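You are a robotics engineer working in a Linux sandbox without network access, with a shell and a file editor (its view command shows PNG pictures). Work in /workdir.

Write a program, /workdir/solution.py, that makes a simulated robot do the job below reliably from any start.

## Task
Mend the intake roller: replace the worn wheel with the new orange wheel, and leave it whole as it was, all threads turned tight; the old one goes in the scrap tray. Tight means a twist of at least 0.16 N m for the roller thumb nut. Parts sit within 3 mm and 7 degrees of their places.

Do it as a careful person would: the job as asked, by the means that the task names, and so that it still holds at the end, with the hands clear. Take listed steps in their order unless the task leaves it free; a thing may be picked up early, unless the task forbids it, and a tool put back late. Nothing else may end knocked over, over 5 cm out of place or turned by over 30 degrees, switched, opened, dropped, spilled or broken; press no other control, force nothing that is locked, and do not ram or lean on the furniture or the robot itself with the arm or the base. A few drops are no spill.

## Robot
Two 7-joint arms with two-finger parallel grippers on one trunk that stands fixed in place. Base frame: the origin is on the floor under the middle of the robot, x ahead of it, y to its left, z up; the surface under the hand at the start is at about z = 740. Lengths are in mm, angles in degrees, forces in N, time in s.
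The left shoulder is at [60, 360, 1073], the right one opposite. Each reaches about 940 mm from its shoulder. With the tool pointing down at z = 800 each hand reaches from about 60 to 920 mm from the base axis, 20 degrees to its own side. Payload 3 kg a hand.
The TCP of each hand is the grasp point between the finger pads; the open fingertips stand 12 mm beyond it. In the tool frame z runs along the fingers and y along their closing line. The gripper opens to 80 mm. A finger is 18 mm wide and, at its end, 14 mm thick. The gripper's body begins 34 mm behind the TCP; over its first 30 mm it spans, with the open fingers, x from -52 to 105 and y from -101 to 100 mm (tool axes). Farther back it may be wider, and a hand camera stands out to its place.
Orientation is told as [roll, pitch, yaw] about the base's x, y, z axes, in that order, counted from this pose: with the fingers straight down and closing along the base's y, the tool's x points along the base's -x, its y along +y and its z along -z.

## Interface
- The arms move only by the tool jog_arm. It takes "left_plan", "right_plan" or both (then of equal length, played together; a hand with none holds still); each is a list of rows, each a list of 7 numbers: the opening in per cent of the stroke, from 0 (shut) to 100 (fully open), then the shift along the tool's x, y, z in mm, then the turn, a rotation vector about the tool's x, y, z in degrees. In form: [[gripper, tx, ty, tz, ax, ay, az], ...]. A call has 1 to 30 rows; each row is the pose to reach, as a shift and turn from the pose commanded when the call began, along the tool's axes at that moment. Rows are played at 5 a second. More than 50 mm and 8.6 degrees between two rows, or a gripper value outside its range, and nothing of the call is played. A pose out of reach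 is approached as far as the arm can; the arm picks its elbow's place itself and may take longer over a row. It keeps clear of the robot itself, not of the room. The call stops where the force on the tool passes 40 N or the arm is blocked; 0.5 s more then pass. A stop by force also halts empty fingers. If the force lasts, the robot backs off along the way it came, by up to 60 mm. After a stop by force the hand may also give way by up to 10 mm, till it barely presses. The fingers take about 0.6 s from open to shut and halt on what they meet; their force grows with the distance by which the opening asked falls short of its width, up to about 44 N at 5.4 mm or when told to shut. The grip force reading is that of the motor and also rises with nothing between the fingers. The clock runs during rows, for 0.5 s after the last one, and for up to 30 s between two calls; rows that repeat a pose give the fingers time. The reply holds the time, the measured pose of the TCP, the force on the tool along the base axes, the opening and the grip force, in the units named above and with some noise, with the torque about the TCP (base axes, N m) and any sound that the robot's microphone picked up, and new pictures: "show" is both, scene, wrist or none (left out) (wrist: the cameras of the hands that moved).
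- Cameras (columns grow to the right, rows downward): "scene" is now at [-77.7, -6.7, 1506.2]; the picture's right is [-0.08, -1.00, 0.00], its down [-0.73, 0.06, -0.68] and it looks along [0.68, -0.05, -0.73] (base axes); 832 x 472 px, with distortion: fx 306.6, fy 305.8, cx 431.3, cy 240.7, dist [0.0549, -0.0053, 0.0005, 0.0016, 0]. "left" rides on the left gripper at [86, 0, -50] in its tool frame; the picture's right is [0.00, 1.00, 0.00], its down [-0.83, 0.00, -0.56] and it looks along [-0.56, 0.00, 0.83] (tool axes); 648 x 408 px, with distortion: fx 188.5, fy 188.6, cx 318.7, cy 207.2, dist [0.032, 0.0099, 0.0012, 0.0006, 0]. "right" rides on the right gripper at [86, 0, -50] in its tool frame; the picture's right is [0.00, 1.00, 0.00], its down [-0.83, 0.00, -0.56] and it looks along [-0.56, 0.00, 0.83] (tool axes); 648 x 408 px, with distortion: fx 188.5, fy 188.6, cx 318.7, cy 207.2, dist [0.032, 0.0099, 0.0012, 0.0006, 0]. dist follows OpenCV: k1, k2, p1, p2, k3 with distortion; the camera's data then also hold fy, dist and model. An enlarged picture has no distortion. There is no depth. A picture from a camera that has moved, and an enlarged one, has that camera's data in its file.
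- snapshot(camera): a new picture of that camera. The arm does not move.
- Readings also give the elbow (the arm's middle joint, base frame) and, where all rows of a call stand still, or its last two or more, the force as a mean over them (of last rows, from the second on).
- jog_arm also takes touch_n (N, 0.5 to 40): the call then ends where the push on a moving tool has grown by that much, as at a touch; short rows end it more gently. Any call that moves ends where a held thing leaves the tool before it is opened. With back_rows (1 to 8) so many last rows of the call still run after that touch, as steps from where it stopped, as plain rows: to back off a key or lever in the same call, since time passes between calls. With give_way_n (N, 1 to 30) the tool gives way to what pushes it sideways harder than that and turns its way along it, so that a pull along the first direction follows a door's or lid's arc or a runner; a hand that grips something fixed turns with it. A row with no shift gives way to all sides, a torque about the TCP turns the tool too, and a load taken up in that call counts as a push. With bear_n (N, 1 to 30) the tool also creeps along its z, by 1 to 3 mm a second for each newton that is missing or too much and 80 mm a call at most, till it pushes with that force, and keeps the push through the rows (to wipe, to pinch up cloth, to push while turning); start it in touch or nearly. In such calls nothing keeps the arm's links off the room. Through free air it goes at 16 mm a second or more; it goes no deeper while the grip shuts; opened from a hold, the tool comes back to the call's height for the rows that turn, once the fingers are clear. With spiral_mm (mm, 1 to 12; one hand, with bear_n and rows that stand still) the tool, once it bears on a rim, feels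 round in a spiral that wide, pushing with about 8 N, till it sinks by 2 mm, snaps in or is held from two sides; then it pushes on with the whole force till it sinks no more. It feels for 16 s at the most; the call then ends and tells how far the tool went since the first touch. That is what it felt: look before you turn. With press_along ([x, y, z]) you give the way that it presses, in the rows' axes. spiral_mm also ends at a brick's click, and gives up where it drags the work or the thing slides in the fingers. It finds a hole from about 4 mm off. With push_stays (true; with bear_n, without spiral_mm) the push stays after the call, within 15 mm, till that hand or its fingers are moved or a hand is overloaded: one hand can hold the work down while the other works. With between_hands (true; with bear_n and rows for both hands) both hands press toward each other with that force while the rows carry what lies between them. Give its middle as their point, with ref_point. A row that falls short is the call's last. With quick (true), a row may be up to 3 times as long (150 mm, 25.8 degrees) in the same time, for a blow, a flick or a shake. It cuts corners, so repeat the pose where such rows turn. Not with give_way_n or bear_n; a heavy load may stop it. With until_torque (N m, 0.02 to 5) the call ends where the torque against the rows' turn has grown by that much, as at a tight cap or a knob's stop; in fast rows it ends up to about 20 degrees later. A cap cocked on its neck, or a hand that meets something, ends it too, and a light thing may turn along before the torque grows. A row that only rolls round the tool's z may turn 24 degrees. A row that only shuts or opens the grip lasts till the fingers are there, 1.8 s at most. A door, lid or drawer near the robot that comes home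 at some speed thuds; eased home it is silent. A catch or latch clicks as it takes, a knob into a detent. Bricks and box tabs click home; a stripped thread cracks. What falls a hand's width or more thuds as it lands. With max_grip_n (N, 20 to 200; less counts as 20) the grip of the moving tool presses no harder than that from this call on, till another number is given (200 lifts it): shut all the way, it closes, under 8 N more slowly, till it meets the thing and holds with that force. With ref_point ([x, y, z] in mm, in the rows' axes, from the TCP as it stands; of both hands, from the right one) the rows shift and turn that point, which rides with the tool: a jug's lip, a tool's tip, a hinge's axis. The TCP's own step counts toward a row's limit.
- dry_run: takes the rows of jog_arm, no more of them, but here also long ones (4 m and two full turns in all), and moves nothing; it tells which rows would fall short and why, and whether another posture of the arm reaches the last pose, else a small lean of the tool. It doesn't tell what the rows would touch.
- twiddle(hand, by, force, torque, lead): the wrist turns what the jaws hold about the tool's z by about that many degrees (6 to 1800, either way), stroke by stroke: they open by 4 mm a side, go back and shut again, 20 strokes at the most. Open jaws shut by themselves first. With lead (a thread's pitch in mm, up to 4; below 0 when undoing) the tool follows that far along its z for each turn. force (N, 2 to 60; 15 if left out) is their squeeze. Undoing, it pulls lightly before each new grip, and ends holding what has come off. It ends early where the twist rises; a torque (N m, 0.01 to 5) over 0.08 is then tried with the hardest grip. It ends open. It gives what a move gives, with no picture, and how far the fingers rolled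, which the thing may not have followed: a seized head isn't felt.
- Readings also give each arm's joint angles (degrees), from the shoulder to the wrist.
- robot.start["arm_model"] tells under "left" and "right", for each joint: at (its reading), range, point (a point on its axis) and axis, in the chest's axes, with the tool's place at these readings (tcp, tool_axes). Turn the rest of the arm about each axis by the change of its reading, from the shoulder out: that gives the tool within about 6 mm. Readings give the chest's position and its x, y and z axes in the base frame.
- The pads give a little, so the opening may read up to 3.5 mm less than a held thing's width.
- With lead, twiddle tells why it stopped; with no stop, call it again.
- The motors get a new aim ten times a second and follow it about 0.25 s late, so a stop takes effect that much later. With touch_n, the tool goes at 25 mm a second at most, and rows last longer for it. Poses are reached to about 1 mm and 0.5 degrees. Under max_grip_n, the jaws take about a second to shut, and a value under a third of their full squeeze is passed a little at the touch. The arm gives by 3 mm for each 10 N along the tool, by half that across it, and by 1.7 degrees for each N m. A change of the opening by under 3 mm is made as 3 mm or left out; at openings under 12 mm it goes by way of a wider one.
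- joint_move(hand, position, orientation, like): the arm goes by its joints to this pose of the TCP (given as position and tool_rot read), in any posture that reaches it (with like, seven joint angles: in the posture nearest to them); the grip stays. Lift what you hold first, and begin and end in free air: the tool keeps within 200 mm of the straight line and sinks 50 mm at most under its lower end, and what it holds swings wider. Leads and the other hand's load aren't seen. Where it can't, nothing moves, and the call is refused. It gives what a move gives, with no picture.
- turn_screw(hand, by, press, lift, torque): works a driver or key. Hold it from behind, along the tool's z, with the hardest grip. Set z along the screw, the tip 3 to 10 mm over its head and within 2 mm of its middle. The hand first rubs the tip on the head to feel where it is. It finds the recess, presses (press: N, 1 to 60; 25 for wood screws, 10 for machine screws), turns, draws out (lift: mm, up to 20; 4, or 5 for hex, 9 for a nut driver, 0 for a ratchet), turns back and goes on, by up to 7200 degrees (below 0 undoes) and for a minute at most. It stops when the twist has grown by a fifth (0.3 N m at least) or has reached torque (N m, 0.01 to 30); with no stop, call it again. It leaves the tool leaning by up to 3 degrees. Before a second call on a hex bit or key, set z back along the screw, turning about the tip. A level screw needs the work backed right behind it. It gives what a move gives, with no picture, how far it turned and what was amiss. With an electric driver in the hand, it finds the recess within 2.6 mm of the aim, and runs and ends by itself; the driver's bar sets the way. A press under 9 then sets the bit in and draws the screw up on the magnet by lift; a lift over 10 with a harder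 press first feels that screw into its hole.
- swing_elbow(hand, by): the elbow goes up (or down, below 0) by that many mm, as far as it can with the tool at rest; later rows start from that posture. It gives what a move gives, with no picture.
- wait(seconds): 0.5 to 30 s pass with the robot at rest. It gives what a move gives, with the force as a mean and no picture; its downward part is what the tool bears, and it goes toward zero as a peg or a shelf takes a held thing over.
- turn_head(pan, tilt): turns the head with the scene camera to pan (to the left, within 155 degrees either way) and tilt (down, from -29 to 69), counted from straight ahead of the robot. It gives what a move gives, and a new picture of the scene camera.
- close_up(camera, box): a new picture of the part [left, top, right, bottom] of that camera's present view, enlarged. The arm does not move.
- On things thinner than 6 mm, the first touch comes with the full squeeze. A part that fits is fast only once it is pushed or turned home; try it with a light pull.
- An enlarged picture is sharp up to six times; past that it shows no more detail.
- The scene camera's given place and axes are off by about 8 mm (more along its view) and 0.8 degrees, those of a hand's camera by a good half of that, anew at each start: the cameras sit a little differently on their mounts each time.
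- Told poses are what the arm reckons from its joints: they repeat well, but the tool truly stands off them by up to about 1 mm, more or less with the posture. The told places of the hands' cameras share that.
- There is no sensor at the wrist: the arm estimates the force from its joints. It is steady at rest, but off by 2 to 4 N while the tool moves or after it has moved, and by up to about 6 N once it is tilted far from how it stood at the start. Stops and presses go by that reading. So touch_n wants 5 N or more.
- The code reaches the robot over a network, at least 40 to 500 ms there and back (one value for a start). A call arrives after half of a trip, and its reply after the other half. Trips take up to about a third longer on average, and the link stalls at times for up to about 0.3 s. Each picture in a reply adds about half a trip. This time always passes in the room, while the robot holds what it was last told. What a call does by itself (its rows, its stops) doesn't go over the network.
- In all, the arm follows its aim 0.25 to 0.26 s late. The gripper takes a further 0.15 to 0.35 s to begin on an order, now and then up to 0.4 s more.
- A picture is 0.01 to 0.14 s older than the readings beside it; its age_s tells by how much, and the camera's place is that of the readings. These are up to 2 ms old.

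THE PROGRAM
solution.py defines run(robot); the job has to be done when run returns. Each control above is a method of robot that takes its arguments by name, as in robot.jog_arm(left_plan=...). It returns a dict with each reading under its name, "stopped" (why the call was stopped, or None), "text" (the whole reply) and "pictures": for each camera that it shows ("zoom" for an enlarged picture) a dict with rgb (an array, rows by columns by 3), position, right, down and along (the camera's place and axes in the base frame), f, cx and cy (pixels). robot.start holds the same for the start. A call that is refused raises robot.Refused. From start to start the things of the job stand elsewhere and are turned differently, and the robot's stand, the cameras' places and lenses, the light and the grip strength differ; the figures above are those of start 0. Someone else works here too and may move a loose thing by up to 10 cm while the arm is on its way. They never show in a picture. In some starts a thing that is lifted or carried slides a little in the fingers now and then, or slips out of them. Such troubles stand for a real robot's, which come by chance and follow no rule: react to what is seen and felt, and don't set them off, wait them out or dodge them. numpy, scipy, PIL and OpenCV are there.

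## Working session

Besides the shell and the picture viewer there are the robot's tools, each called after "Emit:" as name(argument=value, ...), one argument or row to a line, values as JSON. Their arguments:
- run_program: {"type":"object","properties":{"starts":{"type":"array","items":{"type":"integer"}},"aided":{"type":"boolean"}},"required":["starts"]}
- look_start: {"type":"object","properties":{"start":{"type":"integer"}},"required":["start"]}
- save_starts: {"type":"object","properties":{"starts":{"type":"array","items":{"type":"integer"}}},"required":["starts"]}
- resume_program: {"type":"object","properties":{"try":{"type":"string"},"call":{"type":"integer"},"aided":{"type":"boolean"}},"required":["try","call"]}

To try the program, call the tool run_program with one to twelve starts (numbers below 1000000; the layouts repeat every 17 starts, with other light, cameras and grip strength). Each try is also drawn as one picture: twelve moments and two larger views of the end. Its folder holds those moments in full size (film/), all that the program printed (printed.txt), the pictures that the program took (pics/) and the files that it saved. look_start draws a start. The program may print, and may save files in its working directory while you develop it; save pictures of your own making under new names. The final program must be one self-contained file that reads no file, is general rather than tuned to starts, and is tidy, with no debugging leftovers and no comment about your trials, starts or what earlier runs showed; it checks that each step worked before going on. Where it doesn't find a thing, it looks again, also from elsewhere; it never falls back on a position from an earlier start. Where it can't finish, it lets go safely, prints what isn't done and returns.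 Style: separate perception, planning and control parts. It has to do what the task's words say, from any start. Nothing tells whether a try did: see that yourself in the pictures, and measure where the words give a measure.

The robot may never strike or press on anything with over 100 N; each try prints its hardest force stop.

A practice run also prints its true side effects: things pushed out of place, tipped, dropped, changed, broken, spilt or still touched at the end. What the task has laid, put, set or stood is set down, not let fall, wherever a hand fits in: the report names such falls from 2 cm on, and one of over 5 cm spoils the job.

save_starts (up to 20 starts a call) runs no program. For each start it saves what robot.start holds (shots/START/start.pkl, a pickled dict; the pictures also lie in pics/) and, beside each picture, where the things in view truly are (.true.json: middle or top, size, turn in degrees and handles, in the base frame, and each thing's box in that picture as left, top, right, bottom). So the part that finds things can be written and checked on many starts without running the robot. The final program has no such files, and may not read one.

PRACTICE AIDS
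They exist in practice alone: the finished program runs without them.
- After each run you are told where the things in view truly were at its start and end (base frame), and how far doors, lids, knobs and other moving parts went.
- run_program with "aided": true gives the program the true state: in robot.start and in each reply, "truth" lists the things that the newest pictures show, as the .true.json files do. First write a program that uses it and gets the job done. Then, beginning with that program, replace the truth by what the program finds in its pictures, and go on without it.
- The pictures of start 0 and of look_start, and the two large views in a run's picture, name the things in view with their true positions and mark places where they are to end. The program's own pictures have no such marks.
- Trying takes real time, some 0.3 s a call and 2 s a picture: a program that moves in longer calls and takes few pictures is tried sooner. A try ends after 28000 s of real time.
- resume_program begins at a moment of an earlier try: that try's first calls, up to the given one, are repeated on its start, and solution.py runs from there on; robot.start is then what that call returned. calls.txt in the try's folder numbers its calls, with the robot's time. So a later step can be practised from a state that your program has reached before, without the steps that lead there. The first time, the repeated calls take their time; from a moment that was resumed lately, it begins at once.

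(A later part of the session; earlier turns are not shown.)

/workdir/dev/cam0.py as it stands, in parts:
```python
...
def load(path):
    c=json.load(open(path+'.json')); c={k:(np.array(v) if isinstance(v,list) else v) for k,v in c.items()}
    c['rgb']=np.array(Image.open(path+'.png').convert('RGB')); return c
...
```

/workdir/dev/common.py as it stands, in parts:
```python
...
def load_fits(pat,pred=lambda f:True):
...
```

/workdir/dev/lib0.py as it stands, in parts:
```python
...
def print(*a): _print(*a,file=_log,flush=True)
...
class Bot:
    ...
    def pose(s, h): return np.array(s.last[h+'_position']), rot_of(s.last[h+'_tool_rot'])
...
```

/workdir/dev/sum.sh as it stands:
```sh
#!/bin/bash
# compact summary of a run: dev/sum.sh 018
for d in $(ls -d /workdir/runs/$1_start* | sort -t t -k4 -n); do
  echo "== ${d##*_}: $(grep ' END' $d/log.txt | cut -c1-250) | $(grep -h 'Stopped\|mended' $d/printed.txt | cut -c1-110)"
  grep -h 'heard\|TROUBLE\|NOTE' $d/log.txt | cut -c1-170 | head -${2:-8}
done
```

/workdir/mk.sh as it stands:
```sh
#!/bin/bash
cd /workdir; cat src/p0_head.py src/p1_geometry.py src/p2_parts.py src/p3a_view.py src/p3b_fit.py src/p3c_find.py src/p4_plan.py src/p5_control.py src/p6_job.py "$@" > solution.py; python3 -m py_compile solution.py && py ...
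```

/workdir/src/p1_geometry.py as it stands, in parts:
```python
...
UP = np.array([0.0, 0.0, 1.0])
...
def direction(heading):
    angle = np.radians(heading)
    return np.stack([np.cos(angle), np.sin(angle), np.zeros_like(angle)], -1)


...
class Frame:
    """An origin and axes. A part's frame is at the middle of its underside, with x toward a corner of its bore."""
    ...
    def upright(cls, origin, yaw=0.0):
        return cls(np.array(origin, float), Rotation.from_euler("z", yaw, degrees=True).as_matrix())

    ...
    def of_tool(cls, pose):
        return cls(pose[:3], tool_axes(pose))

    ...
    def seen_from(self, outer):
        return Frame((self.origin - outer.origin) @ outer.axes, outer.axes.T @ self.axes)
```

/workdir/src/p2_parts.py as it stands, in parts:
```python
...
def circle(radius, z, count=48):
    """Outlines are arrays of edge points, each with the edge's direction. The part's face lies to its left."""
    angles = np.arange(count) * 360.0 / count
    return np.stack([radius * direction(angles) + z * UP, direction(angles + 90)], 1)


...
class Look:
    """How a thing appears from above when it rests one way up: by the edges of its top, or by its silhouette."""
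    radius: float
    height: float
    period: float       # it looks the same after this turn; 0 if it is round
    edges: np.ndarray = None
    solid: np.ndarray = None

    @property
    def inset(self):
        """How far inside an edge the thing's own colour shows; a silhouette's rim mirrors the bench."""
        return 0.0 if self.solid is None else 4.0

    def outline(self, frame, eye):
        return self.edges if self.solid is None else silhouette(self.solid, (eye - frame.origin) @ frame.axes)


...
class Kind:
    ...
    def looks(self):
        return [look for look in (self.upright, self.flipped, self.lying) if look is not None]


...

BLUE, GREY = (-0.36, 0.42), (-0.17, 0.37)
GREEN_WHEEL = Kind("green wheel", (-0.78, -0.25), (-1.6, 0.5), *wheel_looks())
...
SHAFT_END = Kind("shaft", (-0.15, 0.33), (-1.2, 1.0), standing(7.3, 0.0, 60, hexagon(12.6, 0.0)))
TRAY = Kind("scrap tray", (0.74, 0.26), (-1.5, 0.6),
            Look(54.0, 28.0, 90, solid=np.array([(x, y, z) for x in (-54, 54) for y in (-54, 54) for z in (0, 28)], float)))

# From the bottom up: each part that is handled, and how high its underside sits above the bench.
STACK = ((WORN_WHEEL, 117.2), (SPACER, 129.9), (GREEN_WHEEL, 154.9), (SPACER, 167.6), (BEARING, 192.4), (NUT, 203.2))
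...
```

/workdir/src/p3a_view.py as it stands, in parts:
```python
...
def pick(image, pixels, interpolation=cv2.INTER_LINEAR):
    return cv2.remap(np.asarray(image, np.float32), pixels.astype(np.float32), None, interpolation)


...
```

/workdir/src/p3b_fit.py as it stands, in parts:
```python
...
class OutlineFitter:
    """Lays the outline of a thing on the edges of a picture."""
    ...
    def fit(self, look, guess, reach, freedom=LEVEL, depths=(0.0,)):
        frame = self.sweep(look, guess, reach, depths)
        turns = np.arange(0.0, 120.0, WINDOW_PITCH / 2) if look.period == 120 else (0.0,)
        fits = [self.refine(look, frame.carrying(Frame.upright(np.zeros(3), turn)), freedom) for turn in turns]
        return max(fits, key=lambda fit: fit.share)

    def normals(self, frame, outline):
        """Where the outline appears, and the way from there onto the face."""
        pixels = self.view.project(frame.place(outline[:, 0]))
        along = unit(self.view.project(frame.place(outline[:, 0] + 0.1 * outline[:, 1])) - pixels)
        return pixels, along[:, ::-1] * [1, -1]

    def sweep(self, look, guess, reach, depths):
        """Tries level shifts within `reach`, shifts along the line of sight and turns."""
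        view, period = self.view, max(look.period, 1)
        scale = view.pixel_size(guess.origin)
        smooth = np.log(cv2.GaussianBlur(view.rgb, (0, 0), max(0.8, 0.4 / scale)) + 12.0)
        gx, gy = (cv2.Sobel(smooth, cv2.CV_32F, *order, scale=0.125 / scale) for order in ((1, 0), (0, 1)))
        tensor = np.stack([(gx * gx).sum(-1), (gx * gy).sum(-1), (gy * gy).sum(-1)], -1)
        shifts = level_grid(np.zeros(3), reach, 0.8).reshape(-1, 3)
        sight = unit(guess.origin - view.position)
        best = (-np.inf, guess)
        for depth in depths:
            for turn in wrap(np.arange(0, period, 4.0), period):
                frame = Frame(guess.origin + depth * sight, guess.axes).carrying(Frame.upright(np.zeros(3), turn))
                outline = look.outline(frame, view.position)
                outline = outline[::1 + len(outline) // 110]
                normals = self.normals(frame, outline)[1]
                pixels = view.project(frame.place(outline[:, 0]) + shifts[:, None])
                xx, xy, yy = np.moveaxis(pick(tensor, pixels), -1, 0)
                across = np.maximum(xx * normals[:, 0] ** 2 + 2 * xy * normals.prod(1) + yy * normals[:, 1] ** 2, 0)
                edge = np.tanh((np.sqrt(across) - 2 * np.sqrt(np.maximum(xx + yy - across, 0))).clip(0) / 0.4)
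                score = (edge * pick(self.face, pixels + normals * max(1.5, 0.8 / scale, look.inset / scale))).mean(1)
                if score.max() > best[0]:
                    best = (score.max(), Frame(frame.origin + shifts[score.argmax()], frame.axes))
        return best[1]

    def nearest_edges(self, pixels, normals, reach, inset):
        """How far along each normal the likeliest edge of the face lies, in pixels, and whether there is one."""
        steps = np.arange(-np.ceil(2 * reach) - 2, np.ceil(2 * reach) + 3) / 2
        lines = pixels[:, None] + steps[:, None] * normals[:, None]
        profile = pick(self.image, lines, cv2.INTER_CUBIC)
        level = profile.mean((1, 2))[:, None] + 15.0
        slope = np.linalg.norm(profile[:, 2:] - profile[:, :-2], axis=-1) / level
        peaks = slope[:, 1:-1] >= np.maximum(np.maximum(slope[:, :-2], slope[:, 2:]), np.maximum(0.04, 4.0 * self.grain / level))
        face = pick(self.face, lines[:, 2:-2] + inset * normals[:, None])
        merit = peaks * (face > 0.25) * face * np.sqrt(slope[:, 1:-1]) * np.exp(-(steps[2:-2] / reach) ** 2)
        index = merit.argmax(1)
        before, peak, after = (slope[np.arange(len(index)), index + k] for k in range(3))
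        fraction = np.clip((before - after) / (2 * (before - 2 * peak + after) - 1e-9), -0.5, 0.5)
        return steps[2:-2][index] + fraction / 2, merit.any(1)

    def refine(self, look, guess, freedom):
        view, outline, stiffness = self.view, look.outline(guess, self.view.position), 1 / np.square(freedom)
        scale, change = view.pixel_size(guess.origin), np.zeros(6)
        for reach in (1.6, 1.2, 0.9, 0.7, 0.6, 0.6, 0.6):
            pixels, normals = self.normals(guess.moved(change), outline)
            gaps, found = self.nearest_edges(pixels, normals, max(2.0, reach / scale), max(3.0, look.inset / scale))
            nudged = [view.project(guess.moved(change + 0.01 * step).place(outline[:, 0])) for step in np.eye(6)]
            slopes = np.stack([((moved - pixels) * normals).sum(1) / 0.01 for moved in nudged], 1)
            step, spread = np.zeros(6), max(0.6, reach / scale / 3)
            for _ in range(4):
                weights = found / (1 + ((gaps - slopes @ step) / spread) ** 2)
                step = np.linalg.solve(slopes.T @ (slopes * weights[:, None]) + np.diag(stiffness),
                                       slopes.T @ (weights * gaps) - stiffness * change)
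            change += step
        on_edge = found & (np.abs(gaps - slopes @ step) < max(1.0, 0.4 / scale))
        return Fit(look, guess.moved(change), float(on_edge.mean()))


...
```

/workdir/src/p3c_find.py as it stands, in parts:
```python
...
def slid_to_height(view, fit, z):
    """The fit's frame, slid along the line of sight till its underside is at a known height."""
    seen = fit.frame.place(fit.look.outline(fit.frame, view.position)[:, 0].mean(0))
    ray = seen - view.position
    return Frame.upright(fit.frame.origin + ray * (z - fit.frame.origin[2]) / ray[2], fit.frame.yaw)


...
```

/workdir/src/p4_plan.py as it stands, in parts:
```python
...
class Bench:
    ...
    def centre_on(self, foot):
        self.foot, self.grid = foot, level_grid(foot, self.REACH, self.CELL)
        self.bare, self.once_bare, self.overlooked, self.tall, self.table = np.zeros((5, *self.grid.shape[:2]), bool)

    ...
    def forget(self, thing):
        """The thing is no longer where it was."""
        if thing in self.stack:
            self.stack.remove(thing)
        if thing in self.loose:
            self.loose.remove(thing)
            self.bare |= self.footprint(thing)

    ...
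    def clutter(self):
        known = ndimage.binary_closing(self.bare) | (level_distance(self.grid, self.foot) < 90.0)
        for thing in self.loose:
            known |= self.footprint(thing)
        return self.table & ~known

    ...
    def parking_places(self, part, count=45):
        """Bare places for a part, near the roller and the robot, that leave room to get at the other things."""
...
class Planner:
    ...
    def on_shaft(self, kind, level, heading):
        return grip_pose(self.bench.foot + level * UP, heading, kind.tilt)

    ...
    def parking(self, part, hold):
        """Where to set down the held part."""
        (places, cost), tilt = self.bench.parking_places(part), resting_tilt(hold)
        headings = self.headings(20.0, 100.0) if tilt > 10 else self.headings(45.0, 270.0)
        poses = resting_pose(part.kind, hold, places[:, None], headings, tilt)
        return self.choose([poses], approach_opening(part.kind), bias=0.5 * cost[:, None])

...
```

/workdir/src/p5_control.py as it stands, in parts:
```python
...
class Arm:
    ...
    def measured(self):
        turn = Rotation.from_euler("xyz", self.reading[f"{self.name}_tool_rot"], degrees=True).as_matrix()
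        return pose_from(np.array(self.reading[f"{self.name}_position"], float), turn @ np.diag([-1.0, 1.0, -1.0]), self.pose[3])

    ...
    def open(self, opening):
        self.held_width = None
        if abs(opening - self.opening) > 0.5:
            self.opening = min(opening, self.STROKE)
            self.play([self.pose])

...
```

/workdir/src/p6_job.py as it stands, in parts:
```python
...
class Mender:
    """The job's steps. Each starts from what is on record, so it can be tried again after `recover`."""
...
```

```bash
cd /workdir && python3 - <<'E'
p='src/p3b_fit.py'; s=open(p).read()
s=s.replace('''    def sweep(self''','''    def bounds_face(self, look, pixels, normals, inset, scale):
        """How well the colours fit an edge at these pixels. A silhouette has other colours outside, and its rim may mirror them."""
        if look.solid is None:
            return pick(self.face, pixels + inset * normals)
        inside, outside = (pick(self.face, pixels + max(2.5, mm / scale) * way * normals) for mm, way in ((4.0, 1), (1.5, -1)))
        return inside * (1 - outside)

    def sweep(self''')
s=s.replace("score = (edge * pick(self.face, pixels + normals * max(1.5, 0.8 / scale, look.inset / scale))).mean(1)","score = (edge * self.bounds_face(look, pixels, normals, max(1.5, 0.8 / scale), scale)).mean(1)")
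s=s.replace("def nearest_edges(self, pixels, normals, reach, inset):","def nearest_edges(self, look, pixels, normals, reach, scale):")
s=s.replace("face = pick(self.face, lines[:, 2:-2] + inset * normals[:, None])","face = self.bounds_face(look, lines[:, 2:-2], normals[:, None], 3.0, scale)")
s=s.replace("self.nearest_edges(pixels, normals, max(2.0, reach / scale), max(3.0, look.inset / scale))","self.nearest_edges(look, pixels, normals, max(2.0, reach / scale), scale)")
open(p,'w').write(s)
p='src/p2_parts.py'; s=open(p).read()
a=s.index("    @property\n    def inset"); b=s.index("    def outline(self, frame, eye)")
s=s[:a]+s[b:]
s=s.replace('''BLUE, GREY =''','''def rounded_box(half_width, corner, height):
    middles = np.sqrt(2) * (half_width - corner) * direction(45.0 + 90.0 * np.arange(4))
    rim = middles[:, None] + corner * direction(90.0 * np.arange(4)[:, None] + 30.0 * np.arange(4))
    return Look(half_width, height, 90, solid=np.concatenate([rim.reshape(-1, 3) + z * UP for z in (0.0, height)]))


BLUE, GREY =''')
a=s.index('TRAY = Kind('); b=s.index("# From the bottom up")
s=s[:a]+'TRAY = Kind("scrap tray", (0.74, 0.26), (-1.5, 0.6), rounded_box(53.0, 6.0, 28.0))\n\n'+s[b:]
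open(p,'w').write(s)
E
python3 - <<'E'
exec(open('/workdir/dev/common.py').read())
fs=load_fits('/workdir/runs/02[45]*',lambda f:f['kind']=='scrap tray')
for h,r,H in ((52,6,28),(52.5,6,28),(53,6,28),(53.5,6,28),(53,7,28),(53,6,30),(53.5,6,26)):
    L=rounded_box(h,r,H); out=[]
    for f in fs:
        t=f['truth']; fit=OutlineFitter(f['v'],TRAY).fit(L,Frame(*f['guess']),10.0)
        fr=slid_to_height(f['v'],fit,740.)
        out.append(f"{fit.share:.2f} z{fit.frame.origin[2]-740:+.1f} {(fr.origin-t['top'])[:2].round(1)}")
    print(h,r,H,' | '.join(out))
E
cat dev/t_looks.py; python3 dev/t_looks.py hover | tail -40
```

```text
52 6 28 0.45 z+0.3 [-2.3  2.2] | 0.47 z+1.8 [ 3.1 -3.1] | 0.55 z-1.2 [ 3.8 -3.4] | 0.47 z+2.4 [-0.8  3. ]
52.5 6 28 0.47 z+2.5 [-1.6  1.2] | 0.49 z+0.3 [ 2.9 -2.8] | 0.47 z+1.4 [ 3.  -2.3] | 0.47 z-0.7 [-0.8  3. ]
53 6 28 0.95 z+6.6 [-0.5 -0.1] | 0.49 z+1.9 [ 2.3 -2. ] | 0.96 z+10.0 [ 1.3 -0.2] | 0.50 z+2.0 [2.9 1.6]
53.5 6 28 0.94 z+3.6 [-0.5 -0.1] | 0.93 z+7.3 [ 1.  -0.4] | 0.96 z+7.2 [ 1.2 -0.2] | 0.95 z+7.2 [1.3 0.5]
53 7 28 0.90 z+6.7 [-0.5 -0.2] | 0.47 z+1.8 [ 2.3 -2. ] | 0.99 z+10.0 [ 1.3 -0.2] | 0.47 z+1.8 [2.9 1.7]
53 6 30 0.89 z+3.6 [-0.3 -0.8] | 0.93 z+8.3 [ 1.1 -0.4] | 0.96 z+8.1 [ 1.4 -0.5] | 0.97 z+8.3 [1.4 0.5]
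53.5 6 26 0.97 z+6.6 [-0.6  0.6] | 0.94 z+9.3 [ 0.9 -0.3] | 0.95 z+9.1 [1.1 0. ] | 0.50 z+4.1 [2.2 1.1]
exec(open('dev/common.py').read())
ims=[]
tags=sys.argv[1].split(',')
for f in sorted(glob.glob('runs/021_start*/drops.pkl')):
    for i,d in enumerate(pickle.load(open(f,'rb'))):
        if d['tag'] not in tags or not d['truth'] or d['truth']['centre'][2]<700: continue
        v=View(**{k:(np.asarray(x,np.float32) if k=='rgb' else x) for k,x in d['view'].items()}); kind=KINDS[d['kind']]; t=d['truth']
        g=Frame.upright([t['centre'][0]+3,t['centre'][1]-2,d['foot'][2]]); F=OutlineFitter(v,kind); t0=time.time()
        fits=[F.fit(l,g,9.0) for l in kind.looks]; b=max(fits,key=lambda x:x.share)
        o=v.position-g.origin
        print(f[13:16],i,d['tag'],d['kind'],'tilt',t['tilt'],[round(x.share,2) for x in fits],'dz',round(float(b.frame.origin[2]-d["foot"][2]),1),'err',(b.frame.origin-t['centre'])[:2].round(1),f'yaw {b.frame.yaw:.0f}/{t["yaw"]:.0f} obl {np.degrees(np.arctan2(np.hypot(*o[:2]),o[2])):.0f} {time.time()-t0:.1f}s')
        ims.append(drawfit(v,b.look.outline(b.frame,v.position),b.frame,200,label=f'{f[14:16]}.{i} t{t["tilt"]} {kind.looks.index(b.look)} {b.share:.2f}'))
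sheet(ims,7)
t20 6 hover bearing tilt 0 [1.0, 0.75, 0.21] dz -1.5 err [0.4 0.7] yaw 6/-114 obl 6 0.7s
t20 10 hover spacer tilt 90 [0.04, 0.99] dz -1.3 err [0.5 0.5] yaw 3/93 obl 8 0.5s
t20 14 hover green wheel tilt 180 [0.69, 1.0, 0.24] dz -2.3 err [0.4 0.2] yaw -33/-153 obl 8 0.9s
t20 22 hover worn wheel tilt 0 [0.93, 0.68, 0.16] dz -2.5 err [ 0.7 -0.4] yaw 9/-110 obl 8 0.9s
t24 3 hover thumb nut tilt 180 [0.74, 0.77, 0.34] dz 1.9 err [-0.8  0.2] yaw -0/24 obl 3 0.4s
t24 7 hover bearing tilt 0 [1.0, 0.75, 0.28] dz -0.2 err [-0.7 -0.2] yaw -26/-86 obl 3 0.6s
t24 17 hover spacer tilt 90 [0.12, 1.0] dz -1.1 err [-1.2  0.5] yaw -11/-101 obl 4 0.5s
t27 6 hover bearing tilt 180 [0.83, 0.88, 0.09] dz -1.3 err [-0.5 -0.2] yaw -15/165 obl 3 0.6s
t27 10 hover spacer tilt 180 [0.99, 0.28] dz 0.1 err [-0.2  0.7] yaw 4/4 obl 4 0.5s
t27 14 hover green wheel tilt 90 [0.12, 0.11, 1.0] dz -2.2 err [-0.9  0.3] yaw -47/-137 obl 3 0.8s
t27 18 hover spacer tilt 90 [0.08, 0.96] dz -0.9 err [-0.8  0.3] yaw 29/-61 obl 4 0.5s
t27 22 hover worn wheel tilt 0 [0.99, 0.77, 0.16] dz -2.7 err [-0.6  0.3] yaw 30/-90 obl 3 0.9s
t29 3 hover thumb nut tilt 180 [0.83, 0.84, 0.1] dz 0.8 err [-0.7  1.4] yaw 0/93 obl 2 0.4s
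t29 7 hover bearing tilt 0 [0.97, 0.74, 0.28] dz -0.3 err [-0.6  1. ] yaw -29/-89 obl 1 0.6s
t29 14 hover green wheel tilt 0 [1.0, 0.75, 0.23] dz -2.2 err [-0.4  1.1] yaw 31/-89 obl 2 0.9s
t29 18 hover spacer tilt 0 [1.0, 0.16] dz -0.2 err [-0.7  0.6] yaw 10/-110 obl 2 0.5s
t32 3 hover thumb nut tilt 90 [0.34, 0.34, 0.79] dz 0.6 err [-2.7 -0. ] yaw 13/-77 obl 8 0.4s
t32 7 hover bearing tilt 0 [1.0, 0.75, 0.31] dz -0.3 err [0.1 0.4] yaw -11/-130 obl 7 0.6s
t32 11 hover spacer tilt 0 [0.98, 0.2] dz -0.1 err [-0.7  0.5] yaw 11/-109 obl 6 0.5s
t32 18 hover spacer tilt 90 [0.09, 1.0] dz -0.7 err [-0.3  0.2] yaw -59/31 obl 7 0.5s
```

```bash
cd /workdir && python3 - <<'E'
exec(open('/workdir/dev/common.py').read())
fs=load_fits('/workdir/runs/02[45]*',lambda f:f['kind']=='scrap tray')
for h,r,H in ((54.5,7,28),(55,7,28),(55,8,28),(55,7,26),(55.5,7,26),(55,7,24)):
    L=rounded_box(h,r,H); out=[]
    for f in fs:
        t=f['truth']; fit=OutlineFitter(f['v'],TRAY).fit(L,Frame(*f['guess']),10.0)
        fr=slid_to_height(f['v'],fit,740.)
        out.append(f"{fit.share:.2f} z{fit.frame.origin[2]-740:+.1f} {(fr.origin-t['top'])[:2].round(1)}")
    print(h,r,H,' | '.join(out))
E
```

```text
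54.5 7 28 0.94 z-1.9 [-0.5 -0.1] | 0.97 z+1.3 [ 1.  -0.4] | 1.00 z+1.4 [ 1.2 -0.2] | 1.00 z+1.3 [1.3 0.4]
55 7 28 0.91 z-4.9 [-0.5 -0. ] | 0.97 z-1.7 [ 1.  -0.4] | 1.00 z-1.5 [ 1.3 -0.2] | 1.00 z-1.8 [1.3 0.4]
55 8 28 0.69 z-1.4 [ 0.  -0.8] | 1.00 z-1.5 [ 1.  -0.4] | 0.99 z-1.3 [ 1.3 -0.1] | 1.00 z-1.6 [1.3 0.4]
55 7 26 0.96 z-0.9 [-0.4  0.6] | 0.95 z+0.3 [ 0.8 -0.3] | 1.00 z+0.5 [1.1 0.1] | 1.00 z+0.3 [1.2 0.4]
55.5 7 26 0.97 z-3.5 [-0.3  0.6] | 0.97 z-2.7 [ 0.9 -0.3] | 1.00 z-2.5 [1.1 0.1] | 0.99 z-2.8 [1.2 0.4]
55 7 24 0.97 z+2.3 [-0.4  1.2] | 0.97 z+2.2 [ 0.7 -0.3] | 1.00 z+2.3 [0.9 0.3] | 1.00 z+2.2 [1.1 0.4]
```

```bash
cd /workdir && sed -i 's/rounded_box(53.0, 6.0, 28.0)/rounded_box(55.0, 7.0, 27.0)/' src/p2_parts.py && ./mk.sh dev/harness.py
```

```text
(no output)
```

Emit:
run_program(
  starts=[9,8,4,1],
  aided=true,
)

```text
start 9: the program ran to its end; ended at 320 s after 187 calls; force stops 0; side effects: none; picture: runs/026_start9/film.png
truly, at the start (base frame, mm): roller pulley middle [755.0, 20.0, 787.0], turned -90.0 degrees; roller spacer middle [755.0, 20.0, 807.0], turned -90.0 degrees; green wheel middle [755.0, 20.0, 826.0], turned -90.0 degrees; roller spacer middle [755.0, 20.0, 845.0], turned -90.0 degrees; orange wheel middle [852.0, 39.0, 746.0], turned -89.0 degrees; roller spacer middle [755.0, 20.0, 882.0], turned -90.0 degrees; green wheel middle [755.0, 20.0, 901.0], turned -90.0 degrees; roller spacer middle [755.0, 20.0, 920.0], turned -90.0 degrees; roller bearing middle [755.0, 20.0, 937.0], turned -90.0 degrees; roller thumb nut middle [755.0, 20.0, 950.0], turned -90.0 degrees; worn wheel middle [755.0, 20.0, 864.0], turned -90.0 degrees; rol scrap top [775.0, 189.0, 744.0], turned -54.0 degrees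; orange breaker middle [593.0, -310.0, 764.0], turned 0.0 degrees; yellow breaker middle [633.0, -310.0, 764.0], turned 0.0 degrees; green breaker middle [673.0, -310.0, 764.0], turned 0.0 degrees; red terminal cap middle [615.0, -385.0, 750.0], turned -90.0 degrees
truly, at the end (base frame, mm): roller pulley middle [755.0, 20.0, 787.0], turned -90.0 degrees; roller spacer middle [755.0, 20.0, 807.0], turned -90.0 degrees; green wheel middle [755.0, 20.0, 826.0], turned -90.0 degrees; roller spacer middle [755.0, 20.0, 845.0], turned -90.0 degrees; orange wheel middle [852.0, 39.0, 746.0], turned -89.0 degrees; roller spacer middle [755.0, 20.0, 882.0], turned -90.0 degrees; green wheel middle [755.0, 20.0, 901.0], turned -90.0 degrees; roller spacer middle [674.0, -158.0, 752.0], turned -130.0 degrees; roller bearing middle [656.0, -80.0, 745.0], turned -90.0 degrees; roller thumb nut middle [674.0, 123.0, 747.0], turned 132.0 degrees; worn wheel middle [755.0, 20.0, 864.0], turned -90.0 degrees; rol scrap top [775.0, 189.0, 744.0], turned -54.0 degrees; scrap tray middle [775.0, 189.0, 754.0], turned -54.0 degrees; roller leaflet middle [1041.0, -23.0, 873.0], turned -99.0 degrees; fuse pack middle [755.0, 325.0, 749.0], turned -4.0 degrees; orange breaker middle [753.0, -310.0, 764.0], turned 0.0 degrees
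truly, parts that move: green spares carton right side turns from 90 (shut) to 0 (open) degrees: 0 at the start, 0 to 0 on the way, 0 at the end
Stopped: the left arm has no clear way. Not done: take off the green wheel; take off the spacer; put the worn wheel in the scrap tray; put on the orange wheel; put on the spacer; put on the green wheel; put on the spacer; put on the bearing; screw the thumb nut on tight; see that the worn wheel is still in the tray.

start 8: the program ran to its end; ended at 718 s after 408 calls; force stops 0; side effects: none; picture: runs/026_start8/film.png
truly, at the start (base frame, mm): roller pulley middle [705.0, -130.0, 787.0], turned -90.0 degrees; green wheel middle [705.0, -130.0, 826.0], turned -90.0 degrees; roller spacer middle [705.0, -130.0, 845.0], turned -90.0 degrees; orange wheel middle [841.0, -120.0, 746.0], turned 159.0 degrees; roller spacer middle [705.0, -130.0, 882.0], turned -90.0 degrees; green wheel middle [705.0, -130.0, 901.0], turned -90.0 degrees; roller spacer middle [705.0, -130.0, 920.0], turned -90.0 degrees; roller bearing middle [705.0, -130.0, 937.0], turned -90.0 degrees; roller thumb nut middle [705.0, -130.0, 950.0], turned -90.0 degrees; worn wheel middle [705.0, -130.0, 864.0], turned -90.0 degrees; rol scrap top [645.0, 5.0, 744.0], turned -78.0 degrees; shim tin middle [595.0, 175.0, 749.0], turned -102.0 degrees; scrap tray middle [645.0, 5.0, 754.0], turned -78.0 degrees; fuse pack middle [705.0, 175.0, 749.0], turned -4.0 degrees; green spares carton right front ear middle [565.0, 257.0, 741.0], turned to -0.0 degrees (shut 90.0, open 0.0); yellow breaker middle [583.0, -460.0, 764.0], turned 0.0 degrees
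truly, at the end (base frame, mm): roller pulley middle [705.0, -130.0, 787.0], turned -90.0 degrees; green wheel middle [705.0, -130.0, 826.0], turned -90.0 degrees; orange wheel middle [705.0, -130.0, 863.0], turned 30.0 degrees; roller spacer middle [705.0, -130.0, 882.0], turned -90.0 degrees; green wheel middle [705.0, -130.0, 901.0], turned -90.0 degrees; roller spacer middle [705.0, -130.0, 920.0], turned -90.0 degrees; roller bearing middle [705.0, -130.0, 937.0], turned -90.0 degrees; roller thumb nut middle [705.0, -130.0, 950.0], turned 18.0 degrees; worn wheel middle [643.0, 5.0, 750.0], turned -111.0 degrees; rol scrap top [648.0, 3.0, 744.0], turned -79.0 degrees; scrap tray middle [648.0, 3.0, 754.0], turned -79.0 degrees; shim tin middle [595.0, 175.0, 749.0], turned -102.0 degrees; fuse pack middle [705.0, 175.0, 749.0], turned -4.0 degrees; green spares carton right side middle [650.0, 257.0, 741.0], turned to 0.0 degrees (shut 90.0, open 0.0); green spares carton right front ear middle [565.0, 257.0, 741.0], turned to -0.0 degrees (shut 90.0, open 0.0); green spares carton right back ear middle [733.0, 257.0, 741.0], turned to 0.0 degrees (shut 90.0, open 0.0)
truly, parts that move: green spares carton right front ear turns from 90 (shut) to 0 (open) degrees: -0 at the start, -0 to -0 on the way, -0 at the end; green spares carton right side turns from 90 (shut) to 0 (open) degrees: 0 at the start, 0 to 0 on the way, 0 at the end; green spares carton right back ear turns from 90 (shut) to 0 (open) degrees: 0 at the start, 0 to 0 on the way, 0 at the end
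The roller is mended and the worn wheel is in the scrap tray.

start 4: the program ran to its end; ended at 732 s after 408 calls; force stops 0; side effects: none; picture: runs/026_start4/film.png
truly, at the start (base frame, mm): roller pulley middle [655.0, -80.0, 787.0], turned -90.0 degrees; green wheel middle [655.0, -80.0, 826.0], turned -90.0 degrees; roller spacer middle [655.0, -80.0, 845.0], turned -90.0 degrees; orange wheel middle [768.0, -131.0, 746.0], turned 113.0 degrees; roller spacer middle [655.0, -80.0, 882.0], turned -90.0 degrees; green wheel middle [655.0, -80.0, 901.0], turned -90.0 degrees; roller spacer middle [655.0, -80.0, 920.0], turned -90.0 degrees; roller bearing middle [655.0, -80.0, 937.0], turned -90.0 degrees; roller thumb nut middle [655.0, -80.0, 950.0], turned -90.0 degrees; worn wheel middle [655.0, -80.0, 864.0], turned -90.0 degrees; rol scrap top [715.0, 55.0, 744.0], turned -85.0 degrees; shim tin middle [545.0, 225.0, 749.0], turned -102.0 degrees; fuse pack middle [655.0, 225.0, 749.0], turned -4.0 degrees; green spares carton right front ear middle [515.0, 307.0, 741.0], turned to -0.0 degrees (shut 90.0, open 0.0); green spares carton right side middle [600.0, 307.0, 741.0], turned to 0.0 degrees (shut 90.0, open 0.0); green spares carton right back ear middle [683.0, 307.0, 741.0], turned to 0.0 degrees (shut 90.0, open 0.0)
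truly, at the end (base frame, mm): roller pulley middle [655.0, -80.0, 787.0], turned -90.0 degrees; green wheel middle [655.0, -80.0, 826.0], turned -90.0 degrees; roller spacer middle [655.0, -80.0, 845.0], turned -90.0 degrees; orange wheel middle [655.0, -80.0, 863.0], turned 30.0 degrees; roller spacer middle [655.0, -80.0, 882.0], turned -90.0 degrees; green wheel middle [655.0, -80.0, 901.0], turned -90.0 degrees; roller spacer middle [655.0, -80.0, 920.0], turned -90.0 degrees; roller bearing middle [655.0, -80.0, 937.0], turned -90.0 degrees; roller thumb nut middle [655.0, -80.0, 950.0], turned 85.0 degrees; worn wheel middle [715.0, 60.0, 750.0], turned -108.0 degrees; rol scrap top [717.0, 54.0, 744.0], turned -85.0 degrees; scrap tray middle [717.0, 54.0, 754.0], turned -85.0 degrees; fuse pack middle [655.0, 225.0, 749.0], turned -4.0 degrees; shim tin middle [545.0, 225.0, 749.0], turned -102.0 degrees; roller leaflet middle [966.0, -127.0, 873.0], turned -78.0 degrees; green spares carton right back ear middle [683.0, 307.0, 741.0], turned to 0.0 degrees (shut 90.0, open 0.0)
truly, parts that move: green spares carton right front ear turns from 90 (shut) to 0 (open) degrees: -0 at the start, -0 to -0 on the way, -0 at the end; green spares carton right side turns from 90 (shut) to 0 (open) degrees: 0 at the start, 0 to 0 on the way, 0 at the end; green spares carton right back ear turns from 90 (shut) to 0 (open) degrees: 0 at the start, 0 to 0 on the way, 0 at the end; green spares carton right lid wing turns from 90 (shut) to 0 (open) degrees: 0 at the start, 0 to 0 on the way, 0 at the end
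The roller is mended and the worn wheel is in the scrap tray.

start 1: the program ran to its end; ended at 796 s after 433 calls; force stops 0; side effects: none; picture: runs/026_start1/film.png
truly, at the start (base frame, mm): roller pulley middle [505.0, 70.0, 787.0], turned -90.0 degrees; green wheel middle [505.0, 70.0, 826.0], turned -90.0 degrees; orange wheel middle [582.0, -66.0, 746.0], turned -29.0 degrees; roller spacer middle [505.0, 70.0, 882.0], turned -90.0 degrees; green wheel middle [505.0, 70.0, 901.0], turned -90.0 degrees; roller spacer middle [505.0, 70.0, 920.0], turned -90.0 degrees; roller bearing middle [505.0, 70.0, 937.0], turned -90.0 degrees; roller thumb nut middle [505.0, 70.0, 950.0], turned -90.0 degrees; worn wheel middle [505.0, 70.0, 864.0], turned -90.0 degrees; rol scrap top [486.0, 199.0, 744.0], turned -65.0 degrees; relay middle [559.0, -260.0, 765.0], turned 0.0 degrees; fuse pack middle [505.0, 375.0, 749.0], turned -4.0 degrees; roller leaflet middle [780.0, 31.0, 873.0], turned -98.0 degrees; scrap tray middle [486.0, 199.0, 754.0], turned -65.0 degrees; shim tin middle [395.0, 375.0, 749.0], turned -102.0 degrees; orange breaker middle [503.0, -260.0, 764.0], turned 0.0 degrees
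truly, at the end (base frame, mm): roller pulley middle [505.0, 70.0, 787.0], turned -90.0 degrees; green wheel middle [505.0, 70.0, 826.0], turned -90.0 degrees; orange wheel middle [505.0, 70.0, 863.0], turned 30.0 degrees; green wheel middle [505.0, 70.0, 901.0], turned -90.0 degrees; roller spacer middle [505.0, 70.0, 920.0], turned -150.0 degrees; roller bearing middle [505.0, 70.0, 937.0], turned -150.0 degrees; roller thumb nut middle [505.0, 70.0, 950.0], turned 129.0 degrees; worn wheel middle [487.0, 201.0, 750.0], turned 110.0 degrees; rol scrap top [486.0, 199.0, 744.0], turned -65.0 degrees; scrap tray middle [486.0, 199.0, 754.0], turned -65.0 degrees; fuse pack middle [505.0, 375.0, 749.0], turned -4.0 degrees; shim tin middle [395.0, 375.0, 749.0], turned -102.0 degrees; green spares carton right side middle [450.0, 457.0, 741.0], turned to 0.0 degrees (shut 90.0, open 0.0); green spares carton right back ear middle [533.0, 457.0, 741.0], turned to 0.0 degrees (shut 90.0, open 0.0); roller leaflet middle [780.0, 31.0, 873.0], turned -98.0 degrees; green spares carton right front ear middle [365.0, 457.0, 741.0], turned to -0.0 degrees (shut 90.0, open 0.0)
truly, parts that move: green spares carton right side turns from 90 (shut) to 0 (open) degrees: 0 at the start, 0 to 0 on the way, 0 at the end; green spares carton right back ear turns from 90 (shut) to 0 (open) degrees: 0 at the start, 0 to 0 on the way, 0 at the end; green spares carton right front ear turns from 90 (shut) to 0 (open) degrees: -0 at the start, -0 to -0 on the way, -0 at the end
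The roller is mended and the worn wheel is in the scrap tray.
```

```bash
cd /workdir; dev/sum.sh 026 12; grep -n -B3 -A12 'STEP take_off green' runs/026_start9/log.txt | cut -c1-170 | head -50
```

```text
== start1: [433] t=794.6 END | The roller is mended and the worn wheel is in the scrap tray.
== start4: [408] t=730.8 END | The roller is mended and the worn wheel is in the scrap tray.
[203] t=347.2 NOTE shift right orange wheel
== start8: [408] t=716.8 END | The roller is mended and the worn wheel is in the scrap tray.
[201] t=336.2 NOTE drag right orange wheel
== start9: [187] t=320.2 END | Stopped: the left arm has no clear way. Not done: take off the green wheel; take off the spacer; put the worn 
[157] t=276.0 TROUBLE the left arm has no clear way travel <- lower <- set_down <- take_off
[159] t=278.3 TROUBLE the left arm has no clear way travel <- lower <- set_down <- get_clear <- recover
[161] t=281.2 TROUBLE the left arm has no clear way travel <- lower <- set_down <- get_clear <- recover
[163] t=283.6 TROUBLE the left arm has no clear way travel <- lower <- set_down <- get_clear <- recover
[165] t=286.5 TROUBLE the left arm has no clear way travel <- lower <- set_down <- get_clear <- recover
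[167] t=289.4 TROUBLE the left arm has no clear way travel <- lower <- set_down <- get_clear <- recover
[169] t=292.3 TROUBLE the left arm has no clear way travel <- lower <- set_down <- get_clear <- recover
[169] t=292.3 TROUBLE the left arm has no clear way <module> <- _run_code <- _run_module_as_main
[171] t=295.1 TROUBLE the left arm has no clear way travel <- lower <- set_down <- get_clear <- recover <- leave_safely
[173] t=298.0 TROUBLE the left arm has no clear way travel <- lower <- set_down <- get_clear <- recover <- leave_safely
[175] t=300.8 TROUBLE the left arm has no clear way travel <- lower <- set_down <- get_clear <- recover <- leave_safely
[177] t=303.7 TROUBLE the left arm has no clear way travel <- lower <- set_down <- get_clear <- recover <- leave_safely
39-[144] t=250.8    plan left parking 6/495 109.6
40-[146] t=257.8    felt True [-1.8  0.5  8.9]
41-[149] t=260.8    identify spacer 0 [ 673.6 -158.8  740.4] yaw -9.5 lean 0.0 share 0.91 err [-0.4 -0.8  0.9] tilt 0
42:[149] t=260.8 STEP take_off green wheel
43-[149] t=260.8    plan left at_shaft 6/67 96.5
44-[154] t=270.6    felt False [ 0.4 -0.1  0.2]
45-[157] t=276.0    see_in_hand green wheel 0 [755.3  18.9 976.7] yaw -90.1 lean 0.5 share 0.96 err [ 0.3 -1.1 -1.9] tilt 0
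46-[157] t=276.0    hold shift 1.2 lean 0.6 raw [-2.3  0.9  0.4]
47-[157] t=276.0    plan left parking 0/495 inf
48-[157] t=276.0 TROUBLE the left arm has no clear way travel <- lower <- set_down <- take_off
49-[159] t=278.3    see_in_hand green wheel 0 [755.3  18.9 976.5] yaw -90.1 lean 0.7 share 0.97 err [ 0.2 -1.1 -2.1] tilt 0
50-[159] t=278.3    hold shift 0.0 lean 0.7 raw [-2.   0.2  1.2]
51-[159] t=278.3    plan left parking 0/495 inf
52-[159] t=278.3 TROUBLE the left arm has no clear way travel <- lower <- set_down <- get_clear <- recover
53-[161] t=281.2    see_in_hand green wheel 0 [755.3  18.9 976.5] yaw -90.2 lean 0.5 share 0.97 err [ 0.2 -1.  -2.1] tilt 0
54-[161] t=281.2    hold shift 0.0 lean 0.6 raw [-2.   0.1  1.1]
```

```bash
cd /workdir && cat > dev/restore.py <<'E'

# ======== restoring a recorded moment (development only)
import pickle, re
def restore(robot, folder, call, reading=None):
    st=pickle.load(open(f'{folder}/state{call}.pkl','rb'))
    m=Mender(robot); allt=[*m.parts,m.new_wheel,m.tray]; b=m.bench
    for t,d in zip(allt,st['things']):
        for k,v in d.items():
            if k=='kind': continue
            setattr(t,k,t.kind.looks[v] if k=='look' else (v and Frame(*v)) if k=='frame' else v)
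    b.centre_on(st['bench']['foot']); vars(b).update(st['bench']); b.stack=[allt[i] for i in st['stack']]; b.loose=[allt[i] for i in st['loose']]
    if st['main']!=m.main.arm.name: m.main,m.helper=m.helper,m.main
    m.laid_in_tray=st['laid']
    for h in (m.main,m.helper):
        a=st['arms'][h.arm.name]; h.arm.pose,h.arm.opening=a['pose'],a['opening']; h.observer.camera.mount,h.observer.camera.wood=a['mount'],a['wood']
        if reading: h.arm.reading=reading
    return m
def arm_at(m,folder,call):
    for h in (m.main,m.helper):
        ls=[l for l in open(folder+'/moves.txt') if int(l.split()[0])<=call and l.split()[2]==h.arm.name]
        if not ls: continue
        v=[eval(x) for x in re.findall(r'\[[-\d., ]+\]',ls[-1])]; n=h.arm.name
        h.arm.reading={n+'_position':v[-5],n+'_tool_rot':v[-4],n+'_joint angles':v[-1],n+'_opening':80.0}; h.arm.pose=h.arm.measured()
E
cat > dev/off.py <<'E'
import pickle,glob,sys,time,os
os.chdir('/workdir')
for f in sorted(glob.glob('src/p*.py'))+['dev/restore.py']: exec(compile(open(f).read(),f,'exec'))
np.set_printoptions(precision=1,suppress=True,linewidth=170)
class Fake:
    Refused=KeyError
    def __init__(s,folder): s.start=pickle.load(open(folder+'/start.pkl','rb'))
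def moment(folder,state,call=None):
    m=restore(Fake(folder),folder,state); arm_at(m,folder,call or state); return m
def draw_bench(m,extra=(),path='view/m.png',k=4):
    b=m.bench; im=np.zeros((*b.grid.shape[:2],3),np.uint8); im[b.table]=(120,60,60); im[b.tall]=(60,0,0); im[b.table&~b.clutter()]=(150,150,120); im[b.bare]=(210,200,160)
    im=cv2.resize(im[::-1,::-1],None,fx=k,fy=k,interpolation=cv2.INTER_NEAREST)
    px=lambda p:tuple(int(v) for v in ((b.REACH-(p-b.foot)[[1,0]])/b.CELL+0.5)*k)
    cv2.circle(im,px(b.foot),int(55/5*k),(0,0,255),1)
    for t in b.loose: cv2.circle(im,px(t.frame.origin),int(t.look.radius/5*k),(255,0,0),2)
    for p in extra: cv2.circle(im,px(p[:3]),2,(0,128,0),-1)
    cv2.imwrite(path,im[...,::-1])
E
python3 - <<'E'
exec(open('/workdir/dev/off.py').read())
m=moment('runs/026_start9',149,157); h=m.main; part=m.parts[2]; m.bench.forget(part)
print(h.arm.pose,h.arm.joints,h.arm.linkage.limits.T)
grip=h.planner.on_shaft(part.kind,part.level,h.arm.pose[3]); hold=Frame.upright(m.bench.foot+part.level*UP).seen_from(Frame.of_tool(grip))
pl,c=m.bench.parking_places(part); print(pl[:,:2].T)
print(h.planner.parking(part,hold))
draw_bench(m,pl)
E
grep -h 'plan\|pick' runs/026_start9/log.txt | head -20
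```

```text
[754.8  18.3 995.   61.8  44.9   0.1] [ 35.  54.   1.  51. -46.  85. -72.] [[-164.  -99. -164.   29. -164.  -33. -209.]
 [ 164.   99.  164.  174.  164.  179.  119.]]
[[ 635.2  635.2  635.2  755.2  735.2  775.2  815.2  795.2  635.2  755.2  615.2  615.2  615.2  615.2  775.2  815.2  835.2  795.2  755.2  735.2  775.2  835.2  815.2
   795.2  755.2  635.2  615.2  595.2  835.2  615.2  775.2  595.2  815.2  595.2  595.2  795.2  595.2  595.2  755.2  835.2  855.2  735.2  595.2  775.2  815.2]
 [  19.1   39.1   -0.9 -100.9 -100.9 -100.9  -80.9 -100.9   59.1 -120.9   19.1   -0.9   39.1   59.1 -120.9 -100.9  -80.9 -120.9 -140.9 -120.9 -140.9 -100.9 -120.9
  -140.9 -160.9  -20.9   79.1   39.1 -120.9  -20.9 -160.9   59.1 -140.9   19.1   79.1 -160.9   99.1   -0.9 -180.9 -140.9  -80.9 -140.9  -20.9 -180.9 -160.9]]
[635.  -21.9 756.8  81.8  45.    0. ]
[40] t=55.1    plan left for_strokes 8/121 99.0
[111] t=187.4    plan left parking 24/585 32.5
[117] t=204.3    plan left at_shaft 9/67 18.8
[127] t=222.2    plan left parking 22/495 8.4
[132] t=231.7    plan left at_shaft 9/67 55.9
[134] t=235.6    plan left at_shaft 9/67 50.8
[144] t=250.8    plan left parking 6/495 109.6
[149] t=260.8    plan left at_shaft 6/67 96.5
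[157] t=276.0    plan left parking 0/495 inf
[159] t=278.3    plan left parking 0/495 inf
[161] t=281.2    plan left parking 0/495 inf
[163] t=283.6    plan left parking 0/495 inf
[165] t=286.5    plan left parking 0/495 inf
[167] t=289.4    plan left parking 0/495 inf
[169] t=292.3    plan left parking 0/495 inf
[171] t=295.1    plan left parking 0/495 inf
[173] t=298.0    plan left parking 0/495 inf
[175] t=300.8    plan left parking 0/495 inf
[177] t=303.7    plan left parking 0/495 inf
[179] t=306.6    plan left parking 0/495 inf
```

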